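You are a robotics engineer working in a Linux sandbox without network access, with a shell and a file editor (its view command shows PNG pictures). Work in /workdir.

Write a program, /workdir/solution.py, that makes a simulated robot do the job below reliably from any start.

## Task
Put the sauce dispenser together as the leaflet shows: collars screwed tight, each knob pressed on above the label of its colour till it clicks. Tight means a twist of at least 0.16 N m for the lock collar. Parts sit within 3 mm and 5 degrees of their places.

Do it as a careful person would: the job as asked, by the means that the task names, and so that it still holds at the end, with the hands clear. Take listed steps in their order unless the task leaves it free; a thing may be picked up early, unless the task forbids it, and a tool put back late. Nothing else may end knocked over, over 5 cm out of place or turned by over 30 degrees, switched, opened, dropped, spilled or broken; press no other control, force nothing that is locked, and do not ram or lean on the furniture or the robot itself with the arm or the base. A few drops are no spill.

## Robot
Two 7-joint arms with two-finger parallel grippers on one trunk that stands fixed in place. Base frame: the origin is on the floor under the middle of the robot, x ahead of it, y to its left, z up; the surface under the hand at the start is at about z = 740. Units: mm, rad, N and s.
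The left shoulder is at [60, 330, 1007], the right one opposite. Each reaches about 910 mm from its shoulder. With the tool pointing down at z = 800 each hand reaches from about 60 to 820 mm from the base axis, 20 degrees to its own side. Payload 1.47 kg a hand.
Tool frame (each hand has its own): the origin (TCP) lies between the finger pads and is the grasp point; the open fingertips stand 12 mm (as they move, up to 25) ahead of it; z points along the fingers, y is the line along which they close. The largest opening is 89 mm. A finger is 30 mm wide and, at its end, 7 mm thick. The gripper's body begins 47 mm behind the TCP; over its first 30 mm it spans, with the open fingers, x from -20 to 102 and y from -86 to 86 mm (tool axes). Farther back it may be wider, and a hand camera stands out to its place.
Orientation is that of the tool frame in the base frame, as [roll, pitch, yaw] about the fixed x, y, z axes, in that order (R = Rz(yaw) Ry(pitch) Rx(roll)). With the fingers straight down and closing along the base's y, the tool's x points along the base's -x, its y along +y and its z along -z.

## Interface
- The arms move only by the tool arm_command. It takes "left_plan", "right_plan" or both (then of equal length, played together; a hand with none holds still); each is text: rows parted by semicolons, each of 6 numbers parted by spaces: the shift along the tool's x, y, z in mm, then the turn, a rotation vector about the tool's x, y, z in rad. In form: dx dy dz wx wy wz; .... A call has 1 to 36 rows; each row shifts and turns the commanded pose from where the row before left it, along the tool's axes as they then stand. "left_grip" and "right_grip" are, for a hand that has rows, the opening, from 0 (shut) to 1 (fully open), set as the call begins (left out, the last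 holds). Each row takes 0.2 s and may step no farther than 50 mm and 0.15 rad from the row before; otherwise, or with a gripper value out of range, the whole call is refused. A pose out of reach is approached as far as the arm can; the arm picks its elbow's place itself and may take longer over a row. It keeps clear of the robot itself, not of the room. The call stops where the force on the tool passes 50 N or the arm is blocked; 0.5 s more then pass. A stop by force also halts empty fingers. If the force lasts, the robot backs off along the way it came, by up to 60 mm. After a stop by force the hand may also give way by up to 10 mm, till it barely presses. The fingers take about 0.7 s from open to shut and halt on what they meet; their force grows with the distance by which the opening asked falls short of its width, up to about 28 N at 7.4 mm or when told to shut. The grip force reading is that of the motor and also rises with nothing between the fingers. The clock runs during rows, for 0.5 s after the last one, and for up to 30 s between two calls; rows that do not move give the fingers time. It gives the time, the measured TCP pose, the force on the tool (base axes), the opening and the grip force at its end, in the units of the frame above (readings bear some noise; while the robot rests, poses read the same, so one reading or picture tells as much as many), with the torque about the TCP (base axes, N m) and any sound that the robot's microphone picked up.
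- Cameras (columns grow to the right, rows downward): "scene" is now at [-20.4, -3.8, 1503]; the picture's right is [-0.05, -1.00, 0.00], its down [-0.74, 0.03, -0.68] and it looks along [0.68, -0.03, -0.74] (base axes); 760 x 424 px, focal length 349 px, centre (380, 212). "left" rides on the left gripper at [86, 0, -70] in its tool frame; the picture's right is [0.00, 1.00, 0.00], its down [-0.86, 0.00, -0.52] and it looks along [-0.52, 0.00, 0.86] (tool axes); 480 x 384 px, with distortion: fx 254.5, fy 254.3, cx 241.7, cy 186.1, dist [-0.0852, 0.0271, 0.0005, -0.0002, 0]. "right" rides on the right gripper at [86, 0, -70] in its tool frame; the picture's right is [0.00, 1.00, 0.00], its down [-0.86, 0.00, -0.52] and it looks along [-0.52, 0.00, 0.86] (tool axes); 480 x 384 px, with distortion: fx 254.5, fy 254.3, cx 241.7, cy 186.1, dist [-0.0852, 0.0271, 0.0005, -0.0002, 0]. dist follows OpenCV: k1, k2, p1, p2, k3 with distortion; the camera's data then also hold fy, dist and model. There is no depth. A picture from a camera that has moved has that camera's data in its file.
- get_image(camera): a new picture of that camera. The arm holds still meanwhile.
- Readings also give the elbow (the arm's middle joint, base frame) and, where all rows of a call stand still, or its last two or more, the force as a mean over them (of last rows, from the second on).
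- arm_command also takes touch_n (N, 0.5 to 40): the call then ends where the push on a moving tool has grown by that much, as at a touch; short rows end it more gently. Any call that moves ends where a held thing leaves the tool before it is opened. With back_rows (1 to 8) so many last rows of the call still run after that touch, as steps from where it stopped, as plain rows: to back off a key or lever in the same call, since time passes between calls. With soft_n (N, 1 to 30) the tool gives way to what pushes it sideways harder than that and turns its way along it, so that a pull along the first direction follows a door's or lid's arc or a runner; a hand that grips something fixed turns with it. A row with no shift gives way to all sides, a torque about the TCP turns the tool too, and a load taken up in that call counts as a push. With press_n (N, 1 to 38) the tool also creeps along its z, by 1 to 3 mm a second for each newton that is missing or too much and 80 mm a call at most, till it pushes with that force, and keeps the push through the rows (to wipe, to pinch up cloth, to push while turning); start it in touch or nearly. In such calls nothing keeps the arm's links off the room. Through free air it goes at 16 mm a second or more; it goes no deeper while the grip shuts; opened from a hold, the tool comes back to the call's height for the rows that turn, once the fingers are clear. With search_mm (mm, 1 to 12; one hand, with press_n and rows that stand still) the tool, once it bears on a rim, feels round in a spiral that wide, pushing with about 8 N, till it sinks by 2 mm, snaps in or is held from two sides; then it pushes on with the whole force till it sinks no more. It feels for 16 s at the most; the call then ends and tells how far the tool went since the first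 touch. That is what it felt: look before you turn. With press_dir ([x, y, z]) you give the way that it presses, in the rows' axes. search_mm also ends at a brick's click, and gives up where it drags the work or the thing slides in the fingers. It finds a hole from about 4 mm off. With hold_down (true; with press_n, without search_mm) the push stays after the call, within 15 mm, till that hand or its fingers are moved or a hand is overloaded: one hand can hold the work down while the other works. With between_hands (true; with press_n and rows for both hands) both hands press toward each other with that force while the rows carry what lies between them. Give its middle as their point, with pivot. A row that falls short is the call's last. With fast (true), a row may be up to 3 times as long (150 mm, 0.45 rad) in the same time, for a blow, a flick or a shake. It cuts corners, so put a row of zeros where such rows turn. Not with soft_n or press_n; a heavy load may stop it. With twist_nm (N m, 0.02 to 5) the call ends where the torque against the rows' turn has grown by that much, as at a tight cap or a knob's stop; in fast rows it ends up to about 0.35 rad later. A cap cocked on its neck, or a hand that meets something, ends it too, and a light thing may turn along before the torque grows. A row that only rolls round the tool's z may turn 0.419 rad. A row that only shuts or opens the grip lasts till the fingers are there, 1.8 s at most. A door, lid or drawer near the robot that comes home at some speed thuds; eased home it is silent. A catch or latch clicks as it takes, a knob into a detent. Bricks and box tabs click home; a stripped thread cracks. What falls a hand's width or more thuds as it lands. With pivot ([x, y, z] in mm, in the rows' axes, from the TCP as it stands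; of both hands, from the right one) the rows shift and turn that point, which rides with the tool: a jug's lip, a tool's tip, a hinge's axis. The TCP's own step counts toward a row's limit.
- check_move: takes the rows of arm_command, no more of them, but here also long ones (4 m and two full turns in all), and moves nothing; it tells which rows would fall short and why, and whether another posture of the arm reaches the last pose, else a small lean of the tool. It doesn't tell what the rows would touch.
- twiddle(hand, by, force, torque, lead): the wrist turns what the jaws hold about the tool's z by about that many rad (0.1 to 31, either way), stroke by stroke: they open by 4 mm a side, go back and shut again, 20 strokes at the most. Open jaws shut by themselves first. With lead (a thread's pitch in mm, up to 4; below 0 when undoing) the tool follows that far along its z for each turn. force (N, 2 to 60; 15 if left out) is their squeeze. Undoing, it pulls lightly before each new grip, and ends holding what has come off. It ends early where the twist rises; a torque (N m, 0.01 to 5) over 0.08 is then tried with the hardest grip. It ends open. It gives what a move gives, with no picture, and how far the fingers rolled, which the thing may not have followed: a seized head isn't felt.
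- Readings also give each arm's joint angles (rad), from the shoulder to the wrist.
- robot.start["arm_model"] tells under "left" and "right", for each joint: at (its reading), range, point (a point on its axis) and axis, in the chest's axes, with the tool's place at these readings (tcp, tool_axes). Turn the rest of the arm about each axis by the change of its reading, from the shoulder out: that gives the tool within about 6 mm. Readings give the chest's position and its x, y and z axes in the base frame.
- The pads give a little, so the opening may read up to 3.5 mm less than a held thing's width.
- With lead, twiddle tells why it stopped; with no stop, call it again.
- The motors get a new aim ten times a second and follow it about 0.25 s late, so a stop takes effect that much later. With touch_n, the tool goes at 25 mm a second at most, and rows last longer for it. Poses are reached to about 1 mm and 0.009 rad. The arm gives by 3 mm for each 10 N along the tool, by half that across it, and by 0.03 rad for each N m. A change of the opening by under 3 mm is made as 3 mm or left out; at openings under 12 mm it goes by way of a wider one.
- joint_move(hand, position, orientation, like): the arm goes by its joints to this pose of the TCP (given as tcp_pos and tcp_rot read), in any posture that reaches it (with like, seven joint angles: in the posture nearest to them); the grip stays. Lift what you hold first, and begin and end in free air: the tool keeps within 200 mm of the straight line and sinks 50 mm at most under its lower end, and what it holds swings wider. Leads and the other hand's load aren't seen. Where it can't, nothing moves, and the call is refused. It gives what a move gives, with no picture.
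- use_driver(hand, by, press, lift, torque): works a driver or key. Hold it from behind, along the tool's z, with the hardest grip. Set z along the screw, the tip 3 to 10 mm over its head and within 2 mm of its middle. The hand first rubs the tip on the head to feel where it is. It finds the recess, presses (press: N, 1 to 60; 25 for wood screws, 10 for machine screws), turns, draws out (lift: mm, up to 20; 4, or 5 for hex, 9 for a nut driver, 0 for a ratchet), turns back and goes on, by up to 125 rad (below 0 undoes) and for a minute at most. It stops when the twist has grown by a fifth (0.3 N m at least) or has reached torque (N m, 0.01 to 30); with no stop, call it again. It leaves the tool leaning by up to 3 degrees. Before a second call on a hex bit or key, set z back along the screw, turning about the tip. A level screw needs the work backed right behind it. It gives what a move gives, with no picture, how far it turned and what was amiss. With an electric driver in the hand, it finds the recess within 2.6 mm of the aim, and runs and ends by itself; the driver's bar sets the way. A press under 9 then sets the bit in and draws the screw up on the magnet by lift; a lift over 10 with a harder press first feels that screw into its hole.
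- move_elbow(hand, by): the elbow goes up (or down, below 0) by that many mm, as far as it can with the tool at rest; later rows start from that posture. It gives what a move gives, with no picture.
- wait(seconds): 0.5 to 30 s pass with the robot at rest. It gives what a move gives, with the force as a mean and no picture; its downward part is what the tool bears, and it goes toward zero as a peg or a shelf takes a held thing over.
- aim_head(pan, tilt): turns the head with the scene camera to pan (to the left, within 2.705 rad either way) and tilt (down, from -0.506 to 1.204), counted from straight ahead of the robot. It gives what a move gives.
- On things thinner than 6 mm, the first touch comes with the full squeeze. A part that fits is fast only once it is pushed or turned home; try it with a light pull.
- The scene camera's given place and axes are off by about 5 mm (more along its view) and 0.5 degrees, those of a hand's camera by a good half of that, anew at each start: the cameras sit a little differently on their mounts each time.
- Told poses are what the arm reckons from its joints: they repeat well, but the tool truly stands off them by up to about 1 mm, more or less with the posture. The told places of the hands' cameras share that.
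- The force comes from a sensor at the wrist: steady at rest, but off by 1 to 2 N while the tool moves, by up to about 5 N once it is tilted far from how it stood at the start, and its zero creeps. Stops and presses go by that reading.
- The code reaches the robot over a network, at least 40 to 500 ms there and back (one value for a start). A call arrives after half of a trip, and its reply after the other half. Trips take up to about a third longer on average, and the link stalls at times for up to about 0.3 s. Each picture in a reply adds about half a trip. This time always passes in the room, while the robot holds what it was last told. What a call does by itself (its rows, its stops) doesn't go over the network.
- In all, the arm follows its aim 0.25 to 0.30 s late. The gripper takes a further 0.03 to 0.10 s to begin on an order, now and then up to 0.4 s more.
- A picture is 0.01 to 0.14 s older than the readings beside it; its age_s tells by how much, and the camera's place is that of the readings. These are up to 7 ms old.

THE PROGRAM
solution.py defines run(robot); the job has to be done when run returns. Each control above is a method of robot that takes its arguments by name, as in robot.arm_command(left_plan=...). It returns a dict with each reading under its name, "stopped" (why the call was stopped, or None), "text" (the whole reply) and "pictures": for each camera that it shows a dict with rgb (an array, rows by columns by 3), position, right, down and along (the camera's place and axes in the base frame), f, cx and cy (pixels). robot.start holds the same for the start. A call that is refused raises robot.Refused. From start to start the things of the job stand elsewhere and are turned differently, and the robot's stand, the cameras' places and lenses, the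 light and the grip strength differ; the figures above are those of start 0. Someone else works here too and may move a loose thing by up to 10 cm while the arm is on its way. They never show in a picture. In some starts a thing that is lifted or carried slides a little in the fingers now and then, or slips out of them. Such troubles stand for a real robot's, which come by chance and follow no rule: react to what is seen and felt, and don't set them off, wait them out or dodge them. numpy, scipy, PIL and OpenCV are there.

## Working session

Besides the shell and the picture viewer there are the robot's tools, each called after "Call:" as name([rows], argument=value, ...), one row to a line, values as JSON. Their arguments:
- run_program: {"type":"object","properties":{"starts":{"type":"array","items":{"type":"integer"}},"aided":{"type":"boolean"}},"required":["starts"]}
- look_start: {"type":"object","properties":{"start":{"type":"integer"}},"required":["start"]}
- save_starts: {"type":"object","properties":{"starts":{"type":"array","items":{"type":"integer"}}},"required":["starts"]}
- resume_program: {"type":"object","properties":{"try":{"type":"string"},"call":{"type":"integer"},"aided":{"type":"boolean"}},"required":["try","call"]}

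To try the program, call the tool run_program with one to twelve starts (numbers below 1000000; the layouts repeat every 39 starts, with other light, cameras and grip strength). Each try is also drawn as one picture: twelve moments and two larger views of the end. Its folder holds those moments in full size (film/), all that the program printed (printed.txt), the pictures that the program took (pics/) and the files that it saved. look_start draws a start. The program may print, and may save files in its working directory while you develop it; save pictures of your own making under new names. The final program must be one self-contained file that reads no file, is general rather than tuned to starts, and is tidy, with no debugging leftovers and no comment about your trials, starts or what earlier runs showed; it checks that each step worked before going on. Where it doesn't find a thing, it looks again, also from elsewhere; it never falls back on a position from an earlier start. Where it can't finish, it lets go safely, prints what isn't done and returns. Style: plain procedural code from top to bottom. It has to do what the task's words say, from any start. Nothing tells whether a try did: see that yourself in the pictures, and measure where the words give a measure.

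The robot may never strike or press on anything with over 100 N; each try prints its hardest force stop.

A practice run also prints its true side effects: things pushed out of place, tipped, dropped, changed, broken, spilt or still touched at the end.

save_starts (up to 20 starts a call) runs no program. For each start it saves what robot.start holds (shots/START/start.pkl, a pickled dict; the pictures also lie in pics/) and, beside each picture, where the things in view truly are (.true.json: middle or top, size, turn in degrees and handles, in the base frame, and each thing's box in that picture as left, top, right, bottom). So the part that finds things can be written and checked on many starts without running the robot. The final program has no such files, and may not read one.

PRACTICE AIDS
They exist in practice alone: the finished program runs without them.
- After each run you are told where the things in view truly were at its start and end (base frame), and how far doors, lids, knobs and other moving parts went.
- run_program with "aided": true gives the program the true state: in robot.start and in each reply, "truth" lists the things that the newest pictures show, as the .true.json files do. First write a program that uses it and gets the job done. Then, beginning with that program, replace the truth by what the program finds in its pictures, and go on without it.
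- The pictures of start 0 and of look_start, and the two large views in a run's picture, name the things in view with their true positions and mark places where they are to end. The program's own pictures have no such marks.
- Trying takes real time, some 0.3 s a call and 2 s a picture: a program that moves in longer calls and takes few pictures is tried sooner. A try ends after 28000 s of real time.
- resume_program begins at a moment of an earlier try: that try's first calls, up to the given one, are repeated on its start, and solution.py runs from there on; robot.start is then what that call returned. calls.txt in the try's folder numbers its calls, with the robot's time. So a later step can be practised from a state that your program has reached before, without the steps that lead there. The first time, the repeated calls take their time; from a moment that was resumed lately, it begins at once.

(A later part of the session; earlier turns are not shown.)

```bash
cd /workdir; cat src/f_move.py
```

```text
# ---------------------------------------------------------------- moving

POINTING_DOWN = np.diag([1.0, -1.0, -1.0, 1.0])
MOST_TWIST = 2.85
CLUTTER_TOP = TABLE + 150


def ask(name, **arguments):
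    try:
        return getattr(JOB["robot"], name)(**arguments)
    except JOB["robot"].Refused as refusal:
        raise Trouble("the robot refused a call: %s" % refusal) from None


def command(name, **arguments):
    """Make a call that moves the robot, and keep its readings and what was heard."""
    JOB["reading"] = ask(name, **arguments)
    JOB["heard"] += str(JOB["reading"].get("heard") or "")
    return JOB["reading"]


def reading(hand, name):
    return JOB["reading"]["%s_%s" % (hand, name)]


def tool_of(hand):
    pose = frame(reading(hand, "tcp_pos"))
    pose[:3, :3] = Rotation.from_euler("xyz", reading(hand, "tcp_rot")).as_matrix()
    return pose


def tool_pose(position, heading, lean=0.0):
    """Fingers down, the camera on the side of `heading`; a lean swings the fingers toward that side."""
    return frame(position, heading) @ motion([0, 0, 0, 0, -lean, 0]) @ POINTING_DOWN


def camera_pose(position, heading, lean):
    """The tool pose that puts the hand's camera at a position."""
    return tool_pose(position, heading, lean) @ frame((-86, 0, 70))


def shoulder(hand):
    return np.array([60.0, 330.0 * SIDE[hand], 1007.0])


def bearing(hand, point):
    return np.arctan2(point[1] - shoulder(hand)[1], point[0] - shoulder(hand)[0])


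def pose_numbers(hand, pose):
    """Position, heading and slant. The heading lies within half a turn of the way the arm points.

    The slant is a rotation vector in the base frame: when it is blended, a hand that leans outward keeps doing so.
    """
    x, y, z, w = Rotation.from_matrix((pose @ POINTING_DOWN)[:3, :3]).as_quat()
    heading, ahead = 2 * np.arctan2(z, w), bearing(hand, pose[:3, 3])
    slant = Rotation.from_quat([x, y, z, w]) * Rotation.from_euler("z", -heading)
    return np.r_[pose[:3, 3], ahead + wrap(heading - ahead), slant.as_rotvec()[:2]]


def pose_from(numbers):
    return motion(np.r_[numbers[:3], numbers[4:], 0]) @ tool_pose((0, 0, 0), numbers[3])


def twist_of(hand, pose):
    return pose_numbers(hand, pose)[3] - bearing(hand, pose[:3, 3])


def spare_reach(hand, pose):
    """How much farther the arm could stretch at a pose; below 0 it is out of reach."""
    to_wrist = place(pose, (0, 0, -247)) - shoulder(hand)
    along = to_wrist @ pose[:3, 2]
    return 640 - np.hypot(along, np.linalg.norm(to_wrist - along * pose[:3, 2]) - 76)


def row_count(hand, start, goal, pace):
    change = pose_numbers(hand, goal) - pose_numbers(hand, start)
    return int(np.ceil(1.35 * max(np.linalg.norm(change[:3]) / pace, np.abs(change[3:]).sum() / 0.14, 0.5)))


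def rows_between(hand, start, goal, count):
    """Rows that ease from one pose to another."""
    first, last = pose_numbers(hand, start), pose_numbers(hand, goal)
    speeds = np.minimum(np.minimum(np.arange(count) + 0.6, count - 0.4 - np.arange(count)), max(0.2 * count, 0.6))
    poses = [start] + [pose_from(n) for n in first + np.outer(speeds.cumsum() / speeds.sum(), last - first)]
    return [step_between(a, b) for a, b in zip(poses, poses[1:])]


def plan_text(rows):
    return "; ".join(" ".join("%.4f" % value for value in row) for row in rows)


def play(hand, rows, opening=None, **options):
    """Run rows on one arm, in as many calls as they need. Returns why the arm was stopped, or None."""
    if opening is not None:
        options[hand + "_grip"] = float(np.clip(opening / 88.9, 0, 1))
    for first in range(0, len(rows), 36):
        stopped = command("arm_command", **{hand + "_plan": plan_text(rows[first:first + 36])}, **options)["stopped"]
        check_grip(hand)
        if stopped:
            return stopped
    return None


def check_grip(hand):
    if hand in JOB["held"] and abs(reading(hand, "width") - PARTS[JOB["held"][hand]["kind"]]["width"]) > 4:
        raise Trouble("the %s slipped out of the fingers" % part_leaves(hand)[1])


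def held_pose(hand):
    return tool_of(hand) @ JOB["held"][hand]["pose"]


def part_leaves(hand):
    """Note that a hand no longer holds its part, and whether that happened over the part's well."""
    key = JOB["held"][hand]["key"]
    JOB["left_over_well"] = apart(held_pose(hand), well_pose(key[0])) < 20
    del JOB["held"][hand]
    return key


def rows_through(hand, poses, pace=46, most=99):
    rows = []
    for start, goal in zip([tool_of(hand), *poses], poses):
        rows += rows_between(hand, start, goal, min(row_count(hand, start, goal, pace), most))
    return rows


def move(hand, *poses, pace=46, opening=None, **options):
    """Move through some poses in free air. After a push the arm's aim may be a little off: that is made up for."""
    for goals in (poses, poses[-1:]):
        stopped = play(hand, rows_through(hand, goals, pace), opening, **options)
        if not stopped and np.linalg.norm(reading(hand, "wrist_force")) > 15:
            stopped = "it bears on something"
        miss = step_between(tool_of(hand), poses[-1])
        miss = max(np.linalg.norm(miss[:3]), 150 * np.linalg.norm(miss[3:]))
        if stopped or not 4 < miss < 35:
            break
    if stopped or miss > 10:
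        raise Trouble("the arm did not get where it was sent: %s" % (stopped or "out of reach"))


def shift_rows(hand, shift, step):
    """Rows of at most some length that shift the tool by a vector of the base frame."""
    count = int(np.ceil(np.linalg.norm(shift) / step))
    return [np.r_[np.array(shift) @ tool_of(hand)[:3, :3] / count, 0, 0, 0] for _ in range(count)]


def feel_down(hand, quickly, slowly=0.0, force=4):
    """Lower the tool, the last stretch slowly, and stop at a touch. Returns whether something was touched."""
    rows = shift_rows(hand, (0, 0, -max(quickly, 0)), 4.8) + shift_rows(hand, (0, 0, -slowly), 1.2)
    return bool(play(hand, rows, touch_n=force))


def lift(hand, by, pace=20):
    move(hand, raised(tool_of(hand), by), pace=pace)


def align(hand, goal, point):
    """Go to a pose, and correct till a point that rides with the tool is right over its place."""
    move(hand, goal, pace=12)
    for _ in range(3):
        miss = (place(goal, point) - place(tool_of(hand), point)) * (1, 1, 0)
        if np.linalg.norm(miss) < 0.4:
            break
        play(hand, shift_rows(hand, 0.55 * miss - (0, 0, 0.5), 10))


def grip(hand, opening):
    play(hand, [np.zeros(6)] * 2, opening)
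    return reading(hand, "width")


def look(hand):
    picture = ask("get_image", camera=hand)["pictures"][hand]
    return make_view(picture, tool_of(hand), reading(hand, "width"), JOB["mount"][hand])


def obstacles(skip=()):
    """Everything on the table as pairs of solids and pose."""
    found = [(hull_of(key[1]), pose) for key, pose in JOB["things"].items() if key not in skip]
    found += [([(radius, 0, height)], holder_pose(hand, kind)) for hand in SIDE
              for kind, (_, _, radius, height) in HOLDERS.items()]
    leaflet = [(165 + 8 * i, 400, -220, 220, 0, 22 * (i + 1)) for i in range(12)]
    return found + [(leaflet, station())]


def clutter_gaps(points):
    return np.hypot(clutter_gap(points), np.maximum(points[:, 2] - CLUTTER_TOP, 0))


def gap_to(things, points):
    return min((distance_to(solids, place(np.linalg.inv(pose), points)).min() for solids, pose in things), default=1e3)


def clearance(points, things):
    """How near some points come to the things or the clutter."""
    return min(clutter_gaps(points).min(), gap_to(things, points))


def near_to(things, point, reach):
    return [(solids, pose) for solids, pose in things
            if distance_to(solids, place(np.linalg.inv(pose), [(point[0], point[1], pose[2, 3])]))[0] < reach]


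def part_points(kind):
    boxes = [s if len(s) == 6 else (-s[0], s[0], -s[0], s[0], s[1], s[2]) for s in hull_of(kind)]
    return np.vstack([box_points(box, 12) for box in boxes])


def load_points(hand, opening):
    """Points all over the gripper and what it holds, in the tool frame."""
    points = [hand_points(opening)]
    if hand in JOB["held"]:
        points.append(place(JOB["held"][hand]["pose"], part_points(JOB["held"][hand]["kind"])))
    return np.vstack(points)


def within_reach(hand, pose):
    """A pose, leant outward as far as the arm needs to reach it."""
    ahead = bearing(hand, pose[:3, 3])
    for lean in np.arange(0, 0.5, 0.03):
        leant = frame(pose[:3, 3]) @ motion([0, 0, 0, lean * np.sin(ahead), -lean * np.cos(ahead), 0])
        leant = leant @ frame(-pose[:3, 3]) @ pose
        if spare_reach(hand, leant) > 12:
            break
    return leant


def route(hand, goal, opening=None):
    """Poses that lead up, across at the lowest safe height, and down to a goal."""
    start = tool_of(hand)
    widths = {reading(hand, "width"), reading(hand, "width") if opening is None else opening}
    points = np.vstack([load_points(hand, width) for width in widths])
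    things = obstacles() + [([(2000, -50, 0)], frame((0, 0, TABLE)))]
    # A lid may droop in the fingers.
    margin = 55 if JOB["held"].get(hand, {}).get("kind") == "lid" else 16

    def crossing(z):
        return [within_reach(hand, at_height(end, z)) if z > end[2, 3] + 1 else end for end in (start, goal)]

    z = min(start[2, 3], goal[2, 3])
    change = pose_numbers(hand, goal) - pose_numbers(hand, start)
    for share in np.linspace(0, 1, 2 + int(np.linalg.norm(change[:2]) / 20 + np.abs(change[3:]).sum() / 0.25)):
        near = near_to(things, start[:2, 3] + share * change[:2], 260)
        while z < 1120:
            first, last = (pose_numbers(hand, end) for end in crossing(z))
            if clearance(place(at_height(pose_from(first + share * (last - first)), z), points), near) > margin:
                break
            z += 6
    return crossing(z) + [goal]


def in_reach(hand, poses):
    plan = plan_text(rows_through(hand, poses, most=9))
    return "every row is in reach" in ask("check_move", **{hand + "_plan": plan})["text"]


def stops_to(hand, goal, opening=None):
    poses = route(hand, goal, opening)
    return [pose for pose, before in zip(poses, [tool_of(hand)] + poses) if abs(pose - before).max() > 0.02] or [goal]


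def follow(hand, stops, opening, pace):
    """Move through some stops. A way down that ends close beside something is felt out."""
    points = place(stops[-1], hand_points(opening or reading(hand, "width")))
    if clutter_gaps(points).min() > 8 and gap_to(obstacles(), points) > 3:
        move(hand, *stops, pace=pace, opening=opening)
        return
    if stops[:-1]:
        move(hand, *stops[:-1], pace=pace, opening=opening)
    move(hand, stops[-1], pace=12, opening=opening, touch_n=8)


def travel(hand, goal, opening=None, pace=46):
    """Go to a pose over everything that is in the way, with the other arm out of the way.

    The shoulder can wind itself up toward its stop as it goes; then the arm starts afresh from its parking posture.
    """
    make_way(hand)
    if in_reach(hand, stops_to(hand, goal, opening)):
        follow(hand, stops_to(hand, goal, opening), opening, pace)
        turn, lean = reading(hand, "joint angles")[:2]
        if hand in JOB["held"] or lean > 0 or abs(turn) < 2.0:
            return
    park(hand)
    if not in_reach(hand, stops_to(hand, goal, opening)):
        raise Trouble("the way is out of reach")
    follow(hand, stops_to(hand, goal, opening), opening, pace)


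def make_way(hand):
    if tool_of(OTHER[hand])[1, 3] * SIDE[OTHER[hand]] < 440:
        park(OTHER[hand])


def take_posture(hand, pose, joints):
    """Go to a pose by the joints: in a posture like the given one or, failing that, like the present one."""
    for like in (joints, reading(hand, "joint angles")):
        try:
            return command("joint_move", hand=hand, position=pose[:3, 3].tolist(), like=like,
                           orientation=Rotation.from_matrix(pose[:3, :3]).as_euler("xyz").tolist())
        except Trouble:
            continue
    return None


def park(hand):
    """Hold a hand high and to the side. If it is empty, the arm also goes back to its usual posture."""
    pose = tool_pose((570, 470 * SIDE[hand], 1060), 0.0)
    stops = stops_to(hand, pose)
    clear_way = in_reach(hand, stops)
    play(hand, rows_through(hand, stops if clear_way else [within_reach(hand, at_height(tool_of(hand), 1020))]))
    turn, lean, _, _, forearm, wrist, _ = reading(hand, "joint angles")
    usual = clear_way and abs(turn) < 1.5 and lean > 0 and abs(forearm) < 1.5 and wrist > 0
    if not usual and hand not in JOB["held"] and tool_of(hand)[2, 3] > 990:
        take_posture(hand, pose, [0.2, 0.3, -0.5, 1.5, 0.2, 1.4, -0.3])
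```

```bash
cd /workdir; cat src/e_find.py
```

```text
# ---------------------------------------------------------------- finding things in many pictures

NOMINAL_MOUNT = motion([86, 0, -70, 0, -0.5435, 0]) @ frame((0, 0, 0), np.pi / 2)
CELL = 2.0
AREA = (330, 900, -620, 620)
BODY_AREA = (400, 860, -300, 300)
# The heights at which a part is sought by its edges and by the look of its body: when it stands, and when it lies.
LEVELS = {"lid": ([12], None), "barrel": ([111], None), "ball": (None, 8), "spring": ([39], None),
          "plunger": ([11, 95], None), "collar": ([17], None), "knob": (None, 17)}
LYING_LEVELS = {"barrel": ([18, 37], None), "spring": (None, 12), "plunger": ([10], 13),
                "collar": (None, 22), "knob": (None, 17)}


def calibrate(views):
    """The camera's true place on the gripper, from where the fingers show in its views."""
    width = views[0]["width"]
    views = [make_view(view, np.eye(4), width, NOMINAL_MOUNT) for view in views]
    for view in views:
        view["clear"][:] = 1
    pose, quality = fit(finger_model(width), np.eye(4), views, [3, 3, 3, 0.004, 0.004, 0.004], span=20)
    return np.linalg.inv(pose) @ NOMINAL_MOUNT, quality


def grid(area, z):
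    x, y = np.meshgrid(np.arange(area[0], area[1], CELL), np.arange(area[2], area[3], CELL), indexing="ij")
    return np.stack([x, y, np.full_like(x, z)], -1)


def view_weight(view, points):
    """How well a view shows points: best from straight above, not at all where they are hidden."""
    return cv2.erode(shows(view, points).astype(np.uint8), None) * unit(view["eye"] - points)[..., 2] ** 4


def level_mean(views, images, points):
    """The mean of one image for each view, laid on the points of a level."""
    weights = [view_weight(view, points) for view in views]
    total = sum(weight * sample(image, project(view, points)) for view, image, weight in zip(views, images, weights))
    return (total / (sum(weights) + 0.15)).astype(np.float32)


def level_edges(views, points):
    """The mean edge direction, as a doubled angle, of the views laid on the points of a level."""
    edges, cover = 0j, 0.2
    for view in views:
        flat, weight = sample(view["smooth"], project(view, points)), view_weight(view, points)
        slope = cv2.Sobel(flat, -1, 0, 1, scale=0.125) + 1j * cv2.Sobel(flat, -1, 1, 0, scale=0.125)
        doubled = (slope ** 2).sum(-1)
        edges, cover = edges + weight * doubled / (np.abs(doubled) + 8.0 ** 2), cover + weight
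    return edges / cover


def template(shape, pose, z):
    """The model's edges near one level as seen from above, as a filter for that level's edges."""
    edges = shape["edges"]
    points, tangents = place(pose, edges[:, :3]), edges[:, 3:6] @ pose[:3, :3].T
    keep = (np.abs(points[:, 2] - z) < 6.5) & (np.abs(tangents[:, 2]) < 0.85)
    normal = 1j * (tangents[keep, 0] + 1j * tangents[keep, 1])
    spots, aside = points[keep, 0] + 1j * points[keep, 1], edges[keep, 6] * normal / np.abs(normal)
    spots = np.r_[spots + aside, spots - aside] / CELL
    size = int(np.abs(spots).max(initial=0)) + 2
    kernel = np.zeros((2 * size + 1, 2 * size + 1), complex)
    cells = np.round(spots.real).astype(int) + size, np.round(spots.imag).astype(int) + size
    np.add.at(kernel, cells, np.tile(normal ** 2, 2) / max(len(spots), 1))
    return kernel


def peaks(responses, area, poses, count):
    """The strongest local maxima of response maps, one map for each of some poses at the origin."""
    best, which = np.max(responses, 0), np.argmax(responses, 0)
    cells = np.argwhere((best == cv2.dilate(best, np.ones((9, 9), np.uint8))) & (best > 0.05))
    cells = cells[np.argsort(-best[tuple(cells.T)])[:count]]
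    return [(frame((area[0] + CELL * i, area[2] + CELL * j, 0)) @ poses[which[i, j]], float(best[i, j]))
            for i, j in cells]


def edge_responses(shape, views, area, poses, levels):
    """How well a model matches the edges on some levels: one map for each of some poses at the origin."""
    responses = np.zeros((len(poses),) + grid(area, 0).shape[:2], np.float32)
    for z in levels:
        edges = level_edges(views, grid(area, z))
        real, imag = blurred(edges.real, 0.6), blurred(edges.imag, 0.6)
        for response, pose in zip(responses, poses):
            kernel = template(shape, pose, z)
            response += cv2.filter2D(real, -1, kernel.real, borderType=cv2.BORDER_CONSTANT)
            response += cv2.filter2D(imag, -1, kernel.imag, borderType=cv2.BORDER_CONSTANT)
    return responses


def patch_responses(kind, views, area, poses, level, colour=None):
    """How much more a level looks like a part's body inside it than round it: one map for each of some poses."""
    cue = {"knob": lambda view: tint(view, colour), "ball": mottling, "spring": stripes}.get(kind, darkness)
    mean, responses = level_mean(views, [cue(view) for view in views], grid(area, level)), []
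    for pose in poses:
        gap = distance_to(hull_of(kind)[:1], place(np.linalg.inv(pose), grid((-60, 61, -60, 61), level)))
        inside, around = gap < -1.5, (gap > 3) & (gap < 10)
        responses.append(cv2.filter2D(mean, -1, inside / inside.sum() - around / around.sum()))
    return np.array(responses)


def mottling(view):
    """How much fine detail other than straight edges there is about each pixel, as on a mirror ball."""
    light = blurred(np.log(view["rgb"].mean(-1) + 30), 0.8)
    xx, yy, xy = (cv2.Sobel(light, -1, *order) for order in ((2, 0), (0, 2), (1, 1)))
    detail = blurred(np.abs(np.abs(xx + yy) / 2 - np.hypot((xx - yy) / 2, xy)), 1.2)
    return np.log(np.maximum(detail / np.median(detail), 1)) / 4


def stripes(view):
    """How much fine detail of any kind there is about each pixel, as on a spring's coils."""
    detail = blurred(np.abs(cv2.Laplacian(blurred(np.log(view["rgb"].mean(-1) + 30), 0.8), -1)), 1.5)
    return np.log(np.maximum(detail / np.median(detail), 1)) / 4


def darkness(view):
    light = np.log(view["smooth"].max(-1) + 10)
    return np.median(light) - light


def tint(view, colour):
    """How red or how yellow each pixel is, from 0 to about 0.7."""
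    red, green, blue = np.moveaxis(view["smooth"], -1, 0)
    lead = red - green - np.abs(green - blue) if colour == "red" else green - blue - 0.7 * np.abs(red - green)
    return np.maximum(lead / (red + 25), 0)


def best_views(views, point, count=4):
    """The few views that see a point best."""
    cross = point + np.array([[0, 0, 0], [12, 0, 0], [-12, 0, 0], [0, 12, 0], [0, -12, 0]])
    merit = [shows(view, cross).mean() / np.sum((view["eye"] - point) ** 2) for view in views]
    return [views[i] for i in np.argsort(merit)[::-1][:count] if merit[i] > 0]


def find_flat(shape, views, area, foot, level):
    """The best match of a big level outline that may be turned any way: its pose and quality."""
    poses = [frame((0, 0, foot), yaw) for yaw in np.arange(0, np.pi, 0.035)]
    found = [fit(shape, pose, views, [2, 2, 0.5, 0, 0, 0.02], span=4)
             for pose, _ in peaks(edge_responses(shape, views, area, poses, [foot + level]), area, poses, 2)]
    return best_of(found)


def spout_way(pose, views):
    """A lid's pose, or that pose turned half round, whichever shows the spout."""
    ways = [pose, pose @ frame((0, 0, 0), np.pi)]
    return max(ways, key=lambda way: fit(MODELS["spout"], way, views, [0.5, 0.5, 0.5, 0, 0, 0], span=3)[1])


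def coloured_patches(image):
    """Where a white-balanced image is strongly coloured, with highlights filled in. The trays are a bluish grey."""
    plain = np.ptp(image, axis=-1) < np.where(image.argmax(-1) == 0, 0.2, 0.3) * image.max(-1)
    plain = cv2.morphologyEx(plain.astype(np.uint8), cv2.MORPH_OPEN, np.ones((7, 7)))
    _, labels, stats, _ = cv2.connectedComponentsWithStats(plain)
    return ((labels == 0) | (stats[labels, cv2.CC_STAT_AREA] < 3000)).astype(np.float32)


def find_clutter(views):
    """For each cell of the table, how far off the nearest big coloured thing is: a tub or basket, not a part."""
    white = np.median([view["smooth"][::8, ::8] for view in views], axis=(0, 1, 2))
    coloured = [coloured_patches(view["smooth"] / white) for view in views]
    disc = cv2.getStructuringElement(cv2.MORPH_ELLIPSE, (27, 27))
    taken = 0
    for z, least in ((10, 1), (40, 2), (80, 2), (120, 2)):
        points = grid(AREA, TABLE + z)
        seen = [shows(view, points) for view in views]
        votes = sum(ok * sample(image, project(view, points)) for view, image, ok in zip(views, coloured, seen))
        solid = ((sum(seen) >= least) & (votes > 0.8 * sum(seen))).astype(np.uint8)
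        taken = taken | cv2.morphologyEx(cv2.morphologyEx(solid, cv2.MORPH_CLOSE, None), cv2.MORPH_OPEN, disc)
    return CELL * cv2.distanceTransform(1 - taken, cv2.DIST_L2, 5)


def clutter_gap(points):
    cells = (points[..., 1::-1] - (AREA[2], AREA[0])) / CELL
    return sample(JOB["clutter"], np.clip(cells, 0, np.array(JOB["clutter"].shape[::-1]) - 1))


def read_labels(views, body):
    """The body's pose with its labels on its -y side, the x of each colour's well, and how plain that was."""
    tints = {colour: [tint(view, colour) for view in views] for colour in ("red", "yellow")}
    readings = []
    for turn in (0, np.pi):
        pose = body @ frame((0, 0, 0), turn)
        for red_x in (-60, 60):
            wells, seen = {"red": red_x, "yellow": -red_x}, []
            for colour, x in wells.items():
                points = place(pose, box_points((x - 36, x + 36, -69, -69, 32, 58), 4))
                facing = [unit(view["eye"] - points) @ -pose[:3, 1] for view in views]
                weights = [shows(view, points) * np.maximum(f - 0.1, 0) for view, f in zip(views, facing)]
                total = sum(weight @ sample(image, project(view, points))
                            for view, image, weight in zip(views, tints[colour], weights))
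                seen.append(total / (np.sum(weights) + 5))
            readings.append((sum(seen), pose, wells))
    readings.sort(key=lambda reading: -reading[0])
    return readings[0][1], readings[0][2], readings[0][0] - readings[1][0]


def holder_pose(hand, kind):
    inward, ahead = HOLDERS[kind][:2]
    return JOB["things"][hand, "tray"] @ frame((SIDE[hand] * inward, ahead, 0))


def station():
    """The frame midway between the trays, with x toward the leaflet behind them."""
    return frame(np.mean([JOB["things"][hand, "tray"][:3, 3] for hand in SIDE], 0))


def hull_of(kind):
    return HULLS.get(kind, MODELS[kind]["solids"])


def middle_of(kind, pose):
    return place(pose, (0, 0, PARTS[kind]["height"] / 2))


def floor_under(point):
    """The height of what a part would rest on at a point: the table, a tray or the dispenser."""
    def over(key, size):
        return (np.abs(place(np.linalg.inv(JOB["things"][key]), point)[:2]) < size).all()

    if over(("", "body"), (120, 70)):
        return TABLE + (92 if all((hand, "lid") in JOB["done"] for hand in SIDE) else 88)
    return TABLE + TRAY_FLOOR * any(over((hand, "tray"), (107, 137)) for hand in SIDE)


def is_free(point, own):
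    """Whether a part could rest here, with all other things where they are."""
    low = np.array([[point[0], point[1], floor_under(point) + 6]])
    for key, pose in JOB["things"].items():
        solids = MODELS["lid"]["solids"] if key[1] == "lid" else hull_of(key[1])
        if key != own and key[1] != "tray" and distance_to(solids, place(np.linalg.inv(pose), low))[0] < 4:
            return False
    for hand in SIDE:
        for kind in {"barrel", "plunger"} - {own[1]}:
            if level_distance(point, holder_pose(hand, kind)[:3, 3]) < HOLDERS[kind][2] + 3:
                return False
    return clutter_gap(low)[0] > 3 and place(np.linalg.inv(station()), low)[0, 0] < 160


def resting(kind, lie, floor, yaw=0.0):
    """The pose of a part that rests on a floor with its middle over the origin."""
    tilt, foot = lie
    return frame((0, 0, floor + foot), yaw) @ motion([-PARTS[kind]["height"] / 2 * np.sin(tilt), 0, 0, 0, tilt, 0])


def rough_poses(key, lie, floor, views, area):
    """Where a part may rest on a floor in some way, by the views laid on one level or two, each with a merit."""
    kind, lying = key[1], lie != UPRIGHT
    yaws = np.arange(0, 2 * np.pi, np.pi / 24) if lying else np.arange(0, np.pi, 0.035) if kind == "lid" else [0]
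    poses = [resting(kind, lie, floor, yaw) for yaw in yaws]
    edge_levels, patch_level = (LYING_LEVELS if lying else LEVELS)[kind]
    responses = []
    if edge_levels:
        responses.append(edge_responses(MODELS[kind], views, area, poses, np.add(edge_levels, floor)))
    if patch_level:
        responses.append(patch_responses(kind, views, area, poses, floor + patch_level, JOB["colour"][key[0]]))
    found = peaks(np.prod(np.maximum(responses, 0), 0) ** (1 / len(responses)), area, poses, 60)
    steps = [floor_under(middle_of(kind, pose)) - floor for pose, _ in found]
    return [(raised(pose, step), merit) for (pose, merit), step in zip(found, steps)
            if abs(step) < 5 and merit > (0.2 if patch_level else 0) and is_free(middle_of(kind, pose), key)]


def ball_candidates(found):
    """Spouts look mottled too. So do a tray's rings and corners, which are tried only after any clear find."""
    spouts = [place(pose, (0, y, 0)) for key, pose in JOB["things"].items() if key[1] == "lid"
              for y in (-52, -64, -76, -88)]
    corners = np.vstack([place(JOB["things"][hand, "tray"], box_points((-103.5, 103.5, -133, 133, 0, 0)))
                         for hand in SIDE])
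    rings = [raised(holder_pose(hand, "ball"), TRAY_FLOOR + 2) for hand in SIDE]
    ranked = []
    for pose, merit in found:
        in_ring = [seat for seat in rings if apart(seat, pose) < 11]
        if in_ring or level_distance(corners, pose[:3, 3]).min() < 5:
            ranked.append(((in_ring or [pose])[0], 0.32 + 0.2 * merit))
        elif all(level_distance(spout, pose[:3, 3]) > 11 for spout in spouts):
            ranked.append((pose, merit))
    return ranked


def fit_resting(kind, pose, views, span, askew=False):
    """Match a part that rests on a floor, or that may also rest askew on something."""
    lying = is_lying(pose)
    turn = 0.08 if lying else {"lid": 0.02, "barrel": 0.12}.get(kind, 0)
    tilt = 8 / PARTS[kind]["height"] ** 1.2 if askew else 0
    shape = MODELS["coils" if kind == "spring" and tilt_of(pose) > 0.4 else kind]
    return fit(shape, pose, views, [2, 2, 4 if askew else 0.4, tilt, tilt, turn], span,
               pivot=frame(middle_of(kind, pose)))


def flange_turns(kind, pose):
    """A pose and, for a barrel, those with its square flange turned in the other ways."""
    return [pose @ frame((0, 0, 0), turn) for turn in np.arange(6 if kind == "barrel" else 1) * np.pi / 12]


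def best_of(matches):
    return max(matches, key=lambda match: match[1], default=(None, 0.0))


def fit_askew(kind, pose, views):
    quality = 0.0
    for span in (9, 6, 4):
        pose, quality = best_of(fit_resting(kind, start, views, span, askew=True) for start in flange_turns(kind, pose))
    return pose, quality


def refined(kind, start, merit, views, fallen):
    """The best match near a rough pose, which leaves open which way round the part is, and its merit."""
    middle, lying = middle_of(kind, start), is_lying(start)
    near = best_views(views, middle)
    if kind == "ball" or not near:
        return start, merit + 0.13 if near else 0.0
    if lying:
        ways = [fit_resting(kind, way, near, 4) for way in (start, frame(middle, np.pi) @ frame(-middle) @ start)]
    else:
        ways = [best_of(fit_resting(kind, way, near, 4) for way in flange_turns(kind, start))]
    pose, quality = best_of(ways)
    if fallen and quality > 0.2:
        askew = best_of(fit_askew(kind, way, near) for way, _ in ways)
        pose, quality = askew if askew[1] > quality + 0.08 else (pose, quality)
    if lying and kind in ("spring", "plunger"):
        # Their outlines are faint when they lie, so the look of their bodies counts too.
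        quality = np.sqrt(quality * merit)
    return spout_way(pose, near) if kind == "lid" else pose, quality


def around(point, reach):
    return point[0] - reach, point[0] + reach, point[1] - reach, point[1] + reach


def mouth_is_open(hand, views):
    """Whether the whole mouth of the barrel in a hand's well shows, with nothing lying on it."""
    return fit(MODELS["mouth"], JOB["things"][hand, "barrel"], views, [1, 1, 0.4, 0.003, 0.003, 0], span=8)[1] > 0.63


def wedged(kind, mouth, views):
    """The best match of a long part that has fallen on a round opening and sticks in it aslant."""
    shape = MODELS[{"plunger": "stem", "spring": "coils"}.get(kind, kind)]
    near = best_views(views, mouth + (0, 0, PARTS[kind]["height"] / 2), 3)
    if len(near) < 2:
        return None, 0.0
    spread = [3, 3, 4, 0.08, 0.08, 0.1 * (kind == "barrel")]
    found = [fit(shape, frame(mouth, way) @ motion([0, 0, 0, 0, tilt, 0]), near, spread, span=10)
             for tilt in (0.25, 0.5, 0.75) for way in np.arange(0, 2 * np.pi, 0.2 / tilt)]
    for count in (4, 2):
        found = [fit(shape, start, near, spread, span=10) for pose, _ in sorted(found, key=lambda m: -m[1])[:count]
                 for start in flange_turns(kind, pose)]
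    pose, quality = best_of(found)
    return pose, quality * (np.linalg.norm(pose[:3, 3] - mouth) < 14)


def leaning(kind, views, area, floor):
    """Matches of a lid or a long part that touches a floor with one end and leans on something with the other."""
    shape, found = MODELS[kind], []
    for tilt, spin in LEANS[kind]:
        tipped = motion([0, 0, 0, 0, tilt, 0]) @ frame((0, 0, 0), spin)
        heights = place(tipped, shape["edges"][:, :3])[:, 2]
        poses = [frame((0, 0, floor - heights.min()), yaw) @ tipped for yaw in np.arange(0, 2 * np.pi, 0.12)]
        responses = edge_responses(shape, views, area, poses, floor + np.arange(6, np.ptp(heights), 12))
        for pose, _ in peaks(responses, area, poses, 3):
            pivot = frame(middle_of(kind, pose))
            near = best_views(views, pivot[:3, 3])
            if len(near) > 1:
                for span in (12, 6):
                    pose, quality = best_of(fit(shape, start, near, [3, 3, 4, 0.08, 0.08, 0.05], span, pivot=pivot)
                                            for start in flange_turns(kind, pose)[::2])
                found.append((spout_way(pose, near) if kind == "lid" else pose, quality))
    return [match for match in found if match[1] > (0.35 if kind == "plunger" else 0.45) and not is_standing(match[0])]


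def promise(key, match):
    """The merit of a match, lessened for each time that the part was sought there before."""
    pose, merit = match
    misses = sum(level_distance(middle_of(key[1], pose), spot) < 10 for spot in JOB["sought"][key])
    return merit * 0.6 ** misses


def candidates(key, views, area, fallen=False):
    """The likely poses of a loose part, each with its merit."""
    hand, kind = key
    floors, found = [TABLE + 2, floor_under(JOB["things"]["", "body"][:3, 3])], []
    for floor in floors if fallen else floors[:1]:
        for lie in (UPRIGHT, ON_SIDE[kind]) if fallen and kind in ON_SIDE else [UPRIGHT]:
            rough = rough_poses(key, lie, floor, views, area)[:{"lid": 2, "ball": 60}.get(kind, 7)]
            found += [refined(kind, pose, merit, views, fallen) for pose, merit in rough]
    found = ball_candidates(found) if kind == "ball" else found
    found = [(pose, merit) for pose, merit in found if merit > 0.33 and is_free(middle_of(kind, pose), key)]
    if fallen and kind in ("barrel", "spring", "plunger"):
        mouths = [gate_pose(hand, GATES[kind][0])[:3, 3]]
        mouths += [place(holder_pose(hand, kind), (0, 0, HOLDERS[kind][3]))] if kind in HOLDERS else []
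        least = 0.33 if kind == "spring" and not mouth_is_open(hand, best_views(views, mouths[0], 1)) else 0.45
        found += [match for match in (wedged(kind, mouth, views) for mouth in mouths) if match[1] > least]
    if fallen and kind in LEANS and max((promise(key, match) for match in found), default=0) < 0.5:
        for floor in (TABLE + 2, TABLE + 35, TABLE + 65) if kind == "lid" else floors:
            found += leaning(kind, views, BODY_AREA if area[1:] == AREA[1:] else area, floor)
    return found


def turned_over(kind, pose):
    return pose @ motion([0, 0, UPSIDE_DOWN[kind][1], np.pi, 0, 0])


def shows_underside(kind, pose, view):
    """Whether a part that is taken to stand upright shows in a close view that it is upside down."""
    if kind not in UPSIDE_DOWN or tilt_of(pose) > 1:
        return False
    turned = fit(MODELS[kind], turned_over(kind, pose), [view], [2, 2, 4, 0.03, 0.03, 0], span=12)[0]
    return fit(UNDERSIDES[kind], turned, [view], [1, 1, 0.3, 0, 0, 0], span=3)[1] > 0.4


def right_way_up(kind, pose, view, views):
    """A standing part's pose, or that pose turned over if a close view shows the part's underside."""
    if not shows_underside(kind, pose, view):
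        return pose
    middle = middle_of(kind, pose)
    flat = frame(middle * (1, 1, 0)) @ resting(kind, UPSIDE_DOWN[kind], floor_under(middle))
    return refined(kind, flat if is_standing(pose) else turned_over(kind, pose), 0, views, True)[0]


def knob_colours(views):
    """Which hand's side each knob lies on."""
    where, poses = {}, [frame((0, 0, TABLE + 2))]
    for colour in ("red", "yellow"):
        found = peaks(patch_responses("knob", views, AREA, poses, TABLE + 19, colour), AREA, poses, 8)
        spots = [pose[:3, 3] for pose, merit in found
                 if merit > 0.2 and floor_under(pose[:3, 3]) < TABLE + 10 and is_free(pose[:3, 3], ("", "knob"))]
        where[colour] = spots[0][1] if spots else station()[1, 3]
    return dict(zip(SIDE, sorted(where, key=where.get, reverse=True)))


def find_everything(views):
    """Fill in where the dispenser, the trays and the parts are. Returns whether dispenser and trays were found."""
    things, both = JOB["things"], views["left"] + views["right"]
    things.clear()
    JOB["clutter"] = find_clutter(both)
    body, quality = find_flat(MODELS["body"], both, BODY_AREA, TABLE, 88)
    if quality < 0.3:
        return False
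    things["", "body"] = frame((body[0, 3], body[1, 3], TABLE), yaw_of(body))
    for hand, side in SIDE.items():
        area = AREA[:2] + tuple(sorted((body[1, 3], AREA[3] * side)))
        tray, quality = find_flat(MODELS["tray"], views[hand], area, TABLE, 9)
        if quality < 0.25:
            return False
        things[hand, "tray"] = frame((tray[0, 3], tray[1, 3], TABLE), wrap(yaw_of(tray) + np.pi / 2, np.pi) - np.pi / 2)
    JOB["colour"] = knob_colours(both)
    for kind in ("lid", "barrel", "knob", "collar", "spring", "plunger", "ball"):
        for hand, side in SIDE.items():
            area = AREA[:2] + tuple(sorted((station()[1, 3] - 20 * side, AREA[3] * side)))
            found = candidates((hand, kind), views[hand], area)
            if found:
                things[hand, kind] = best_of(found)[0]
    return True
```

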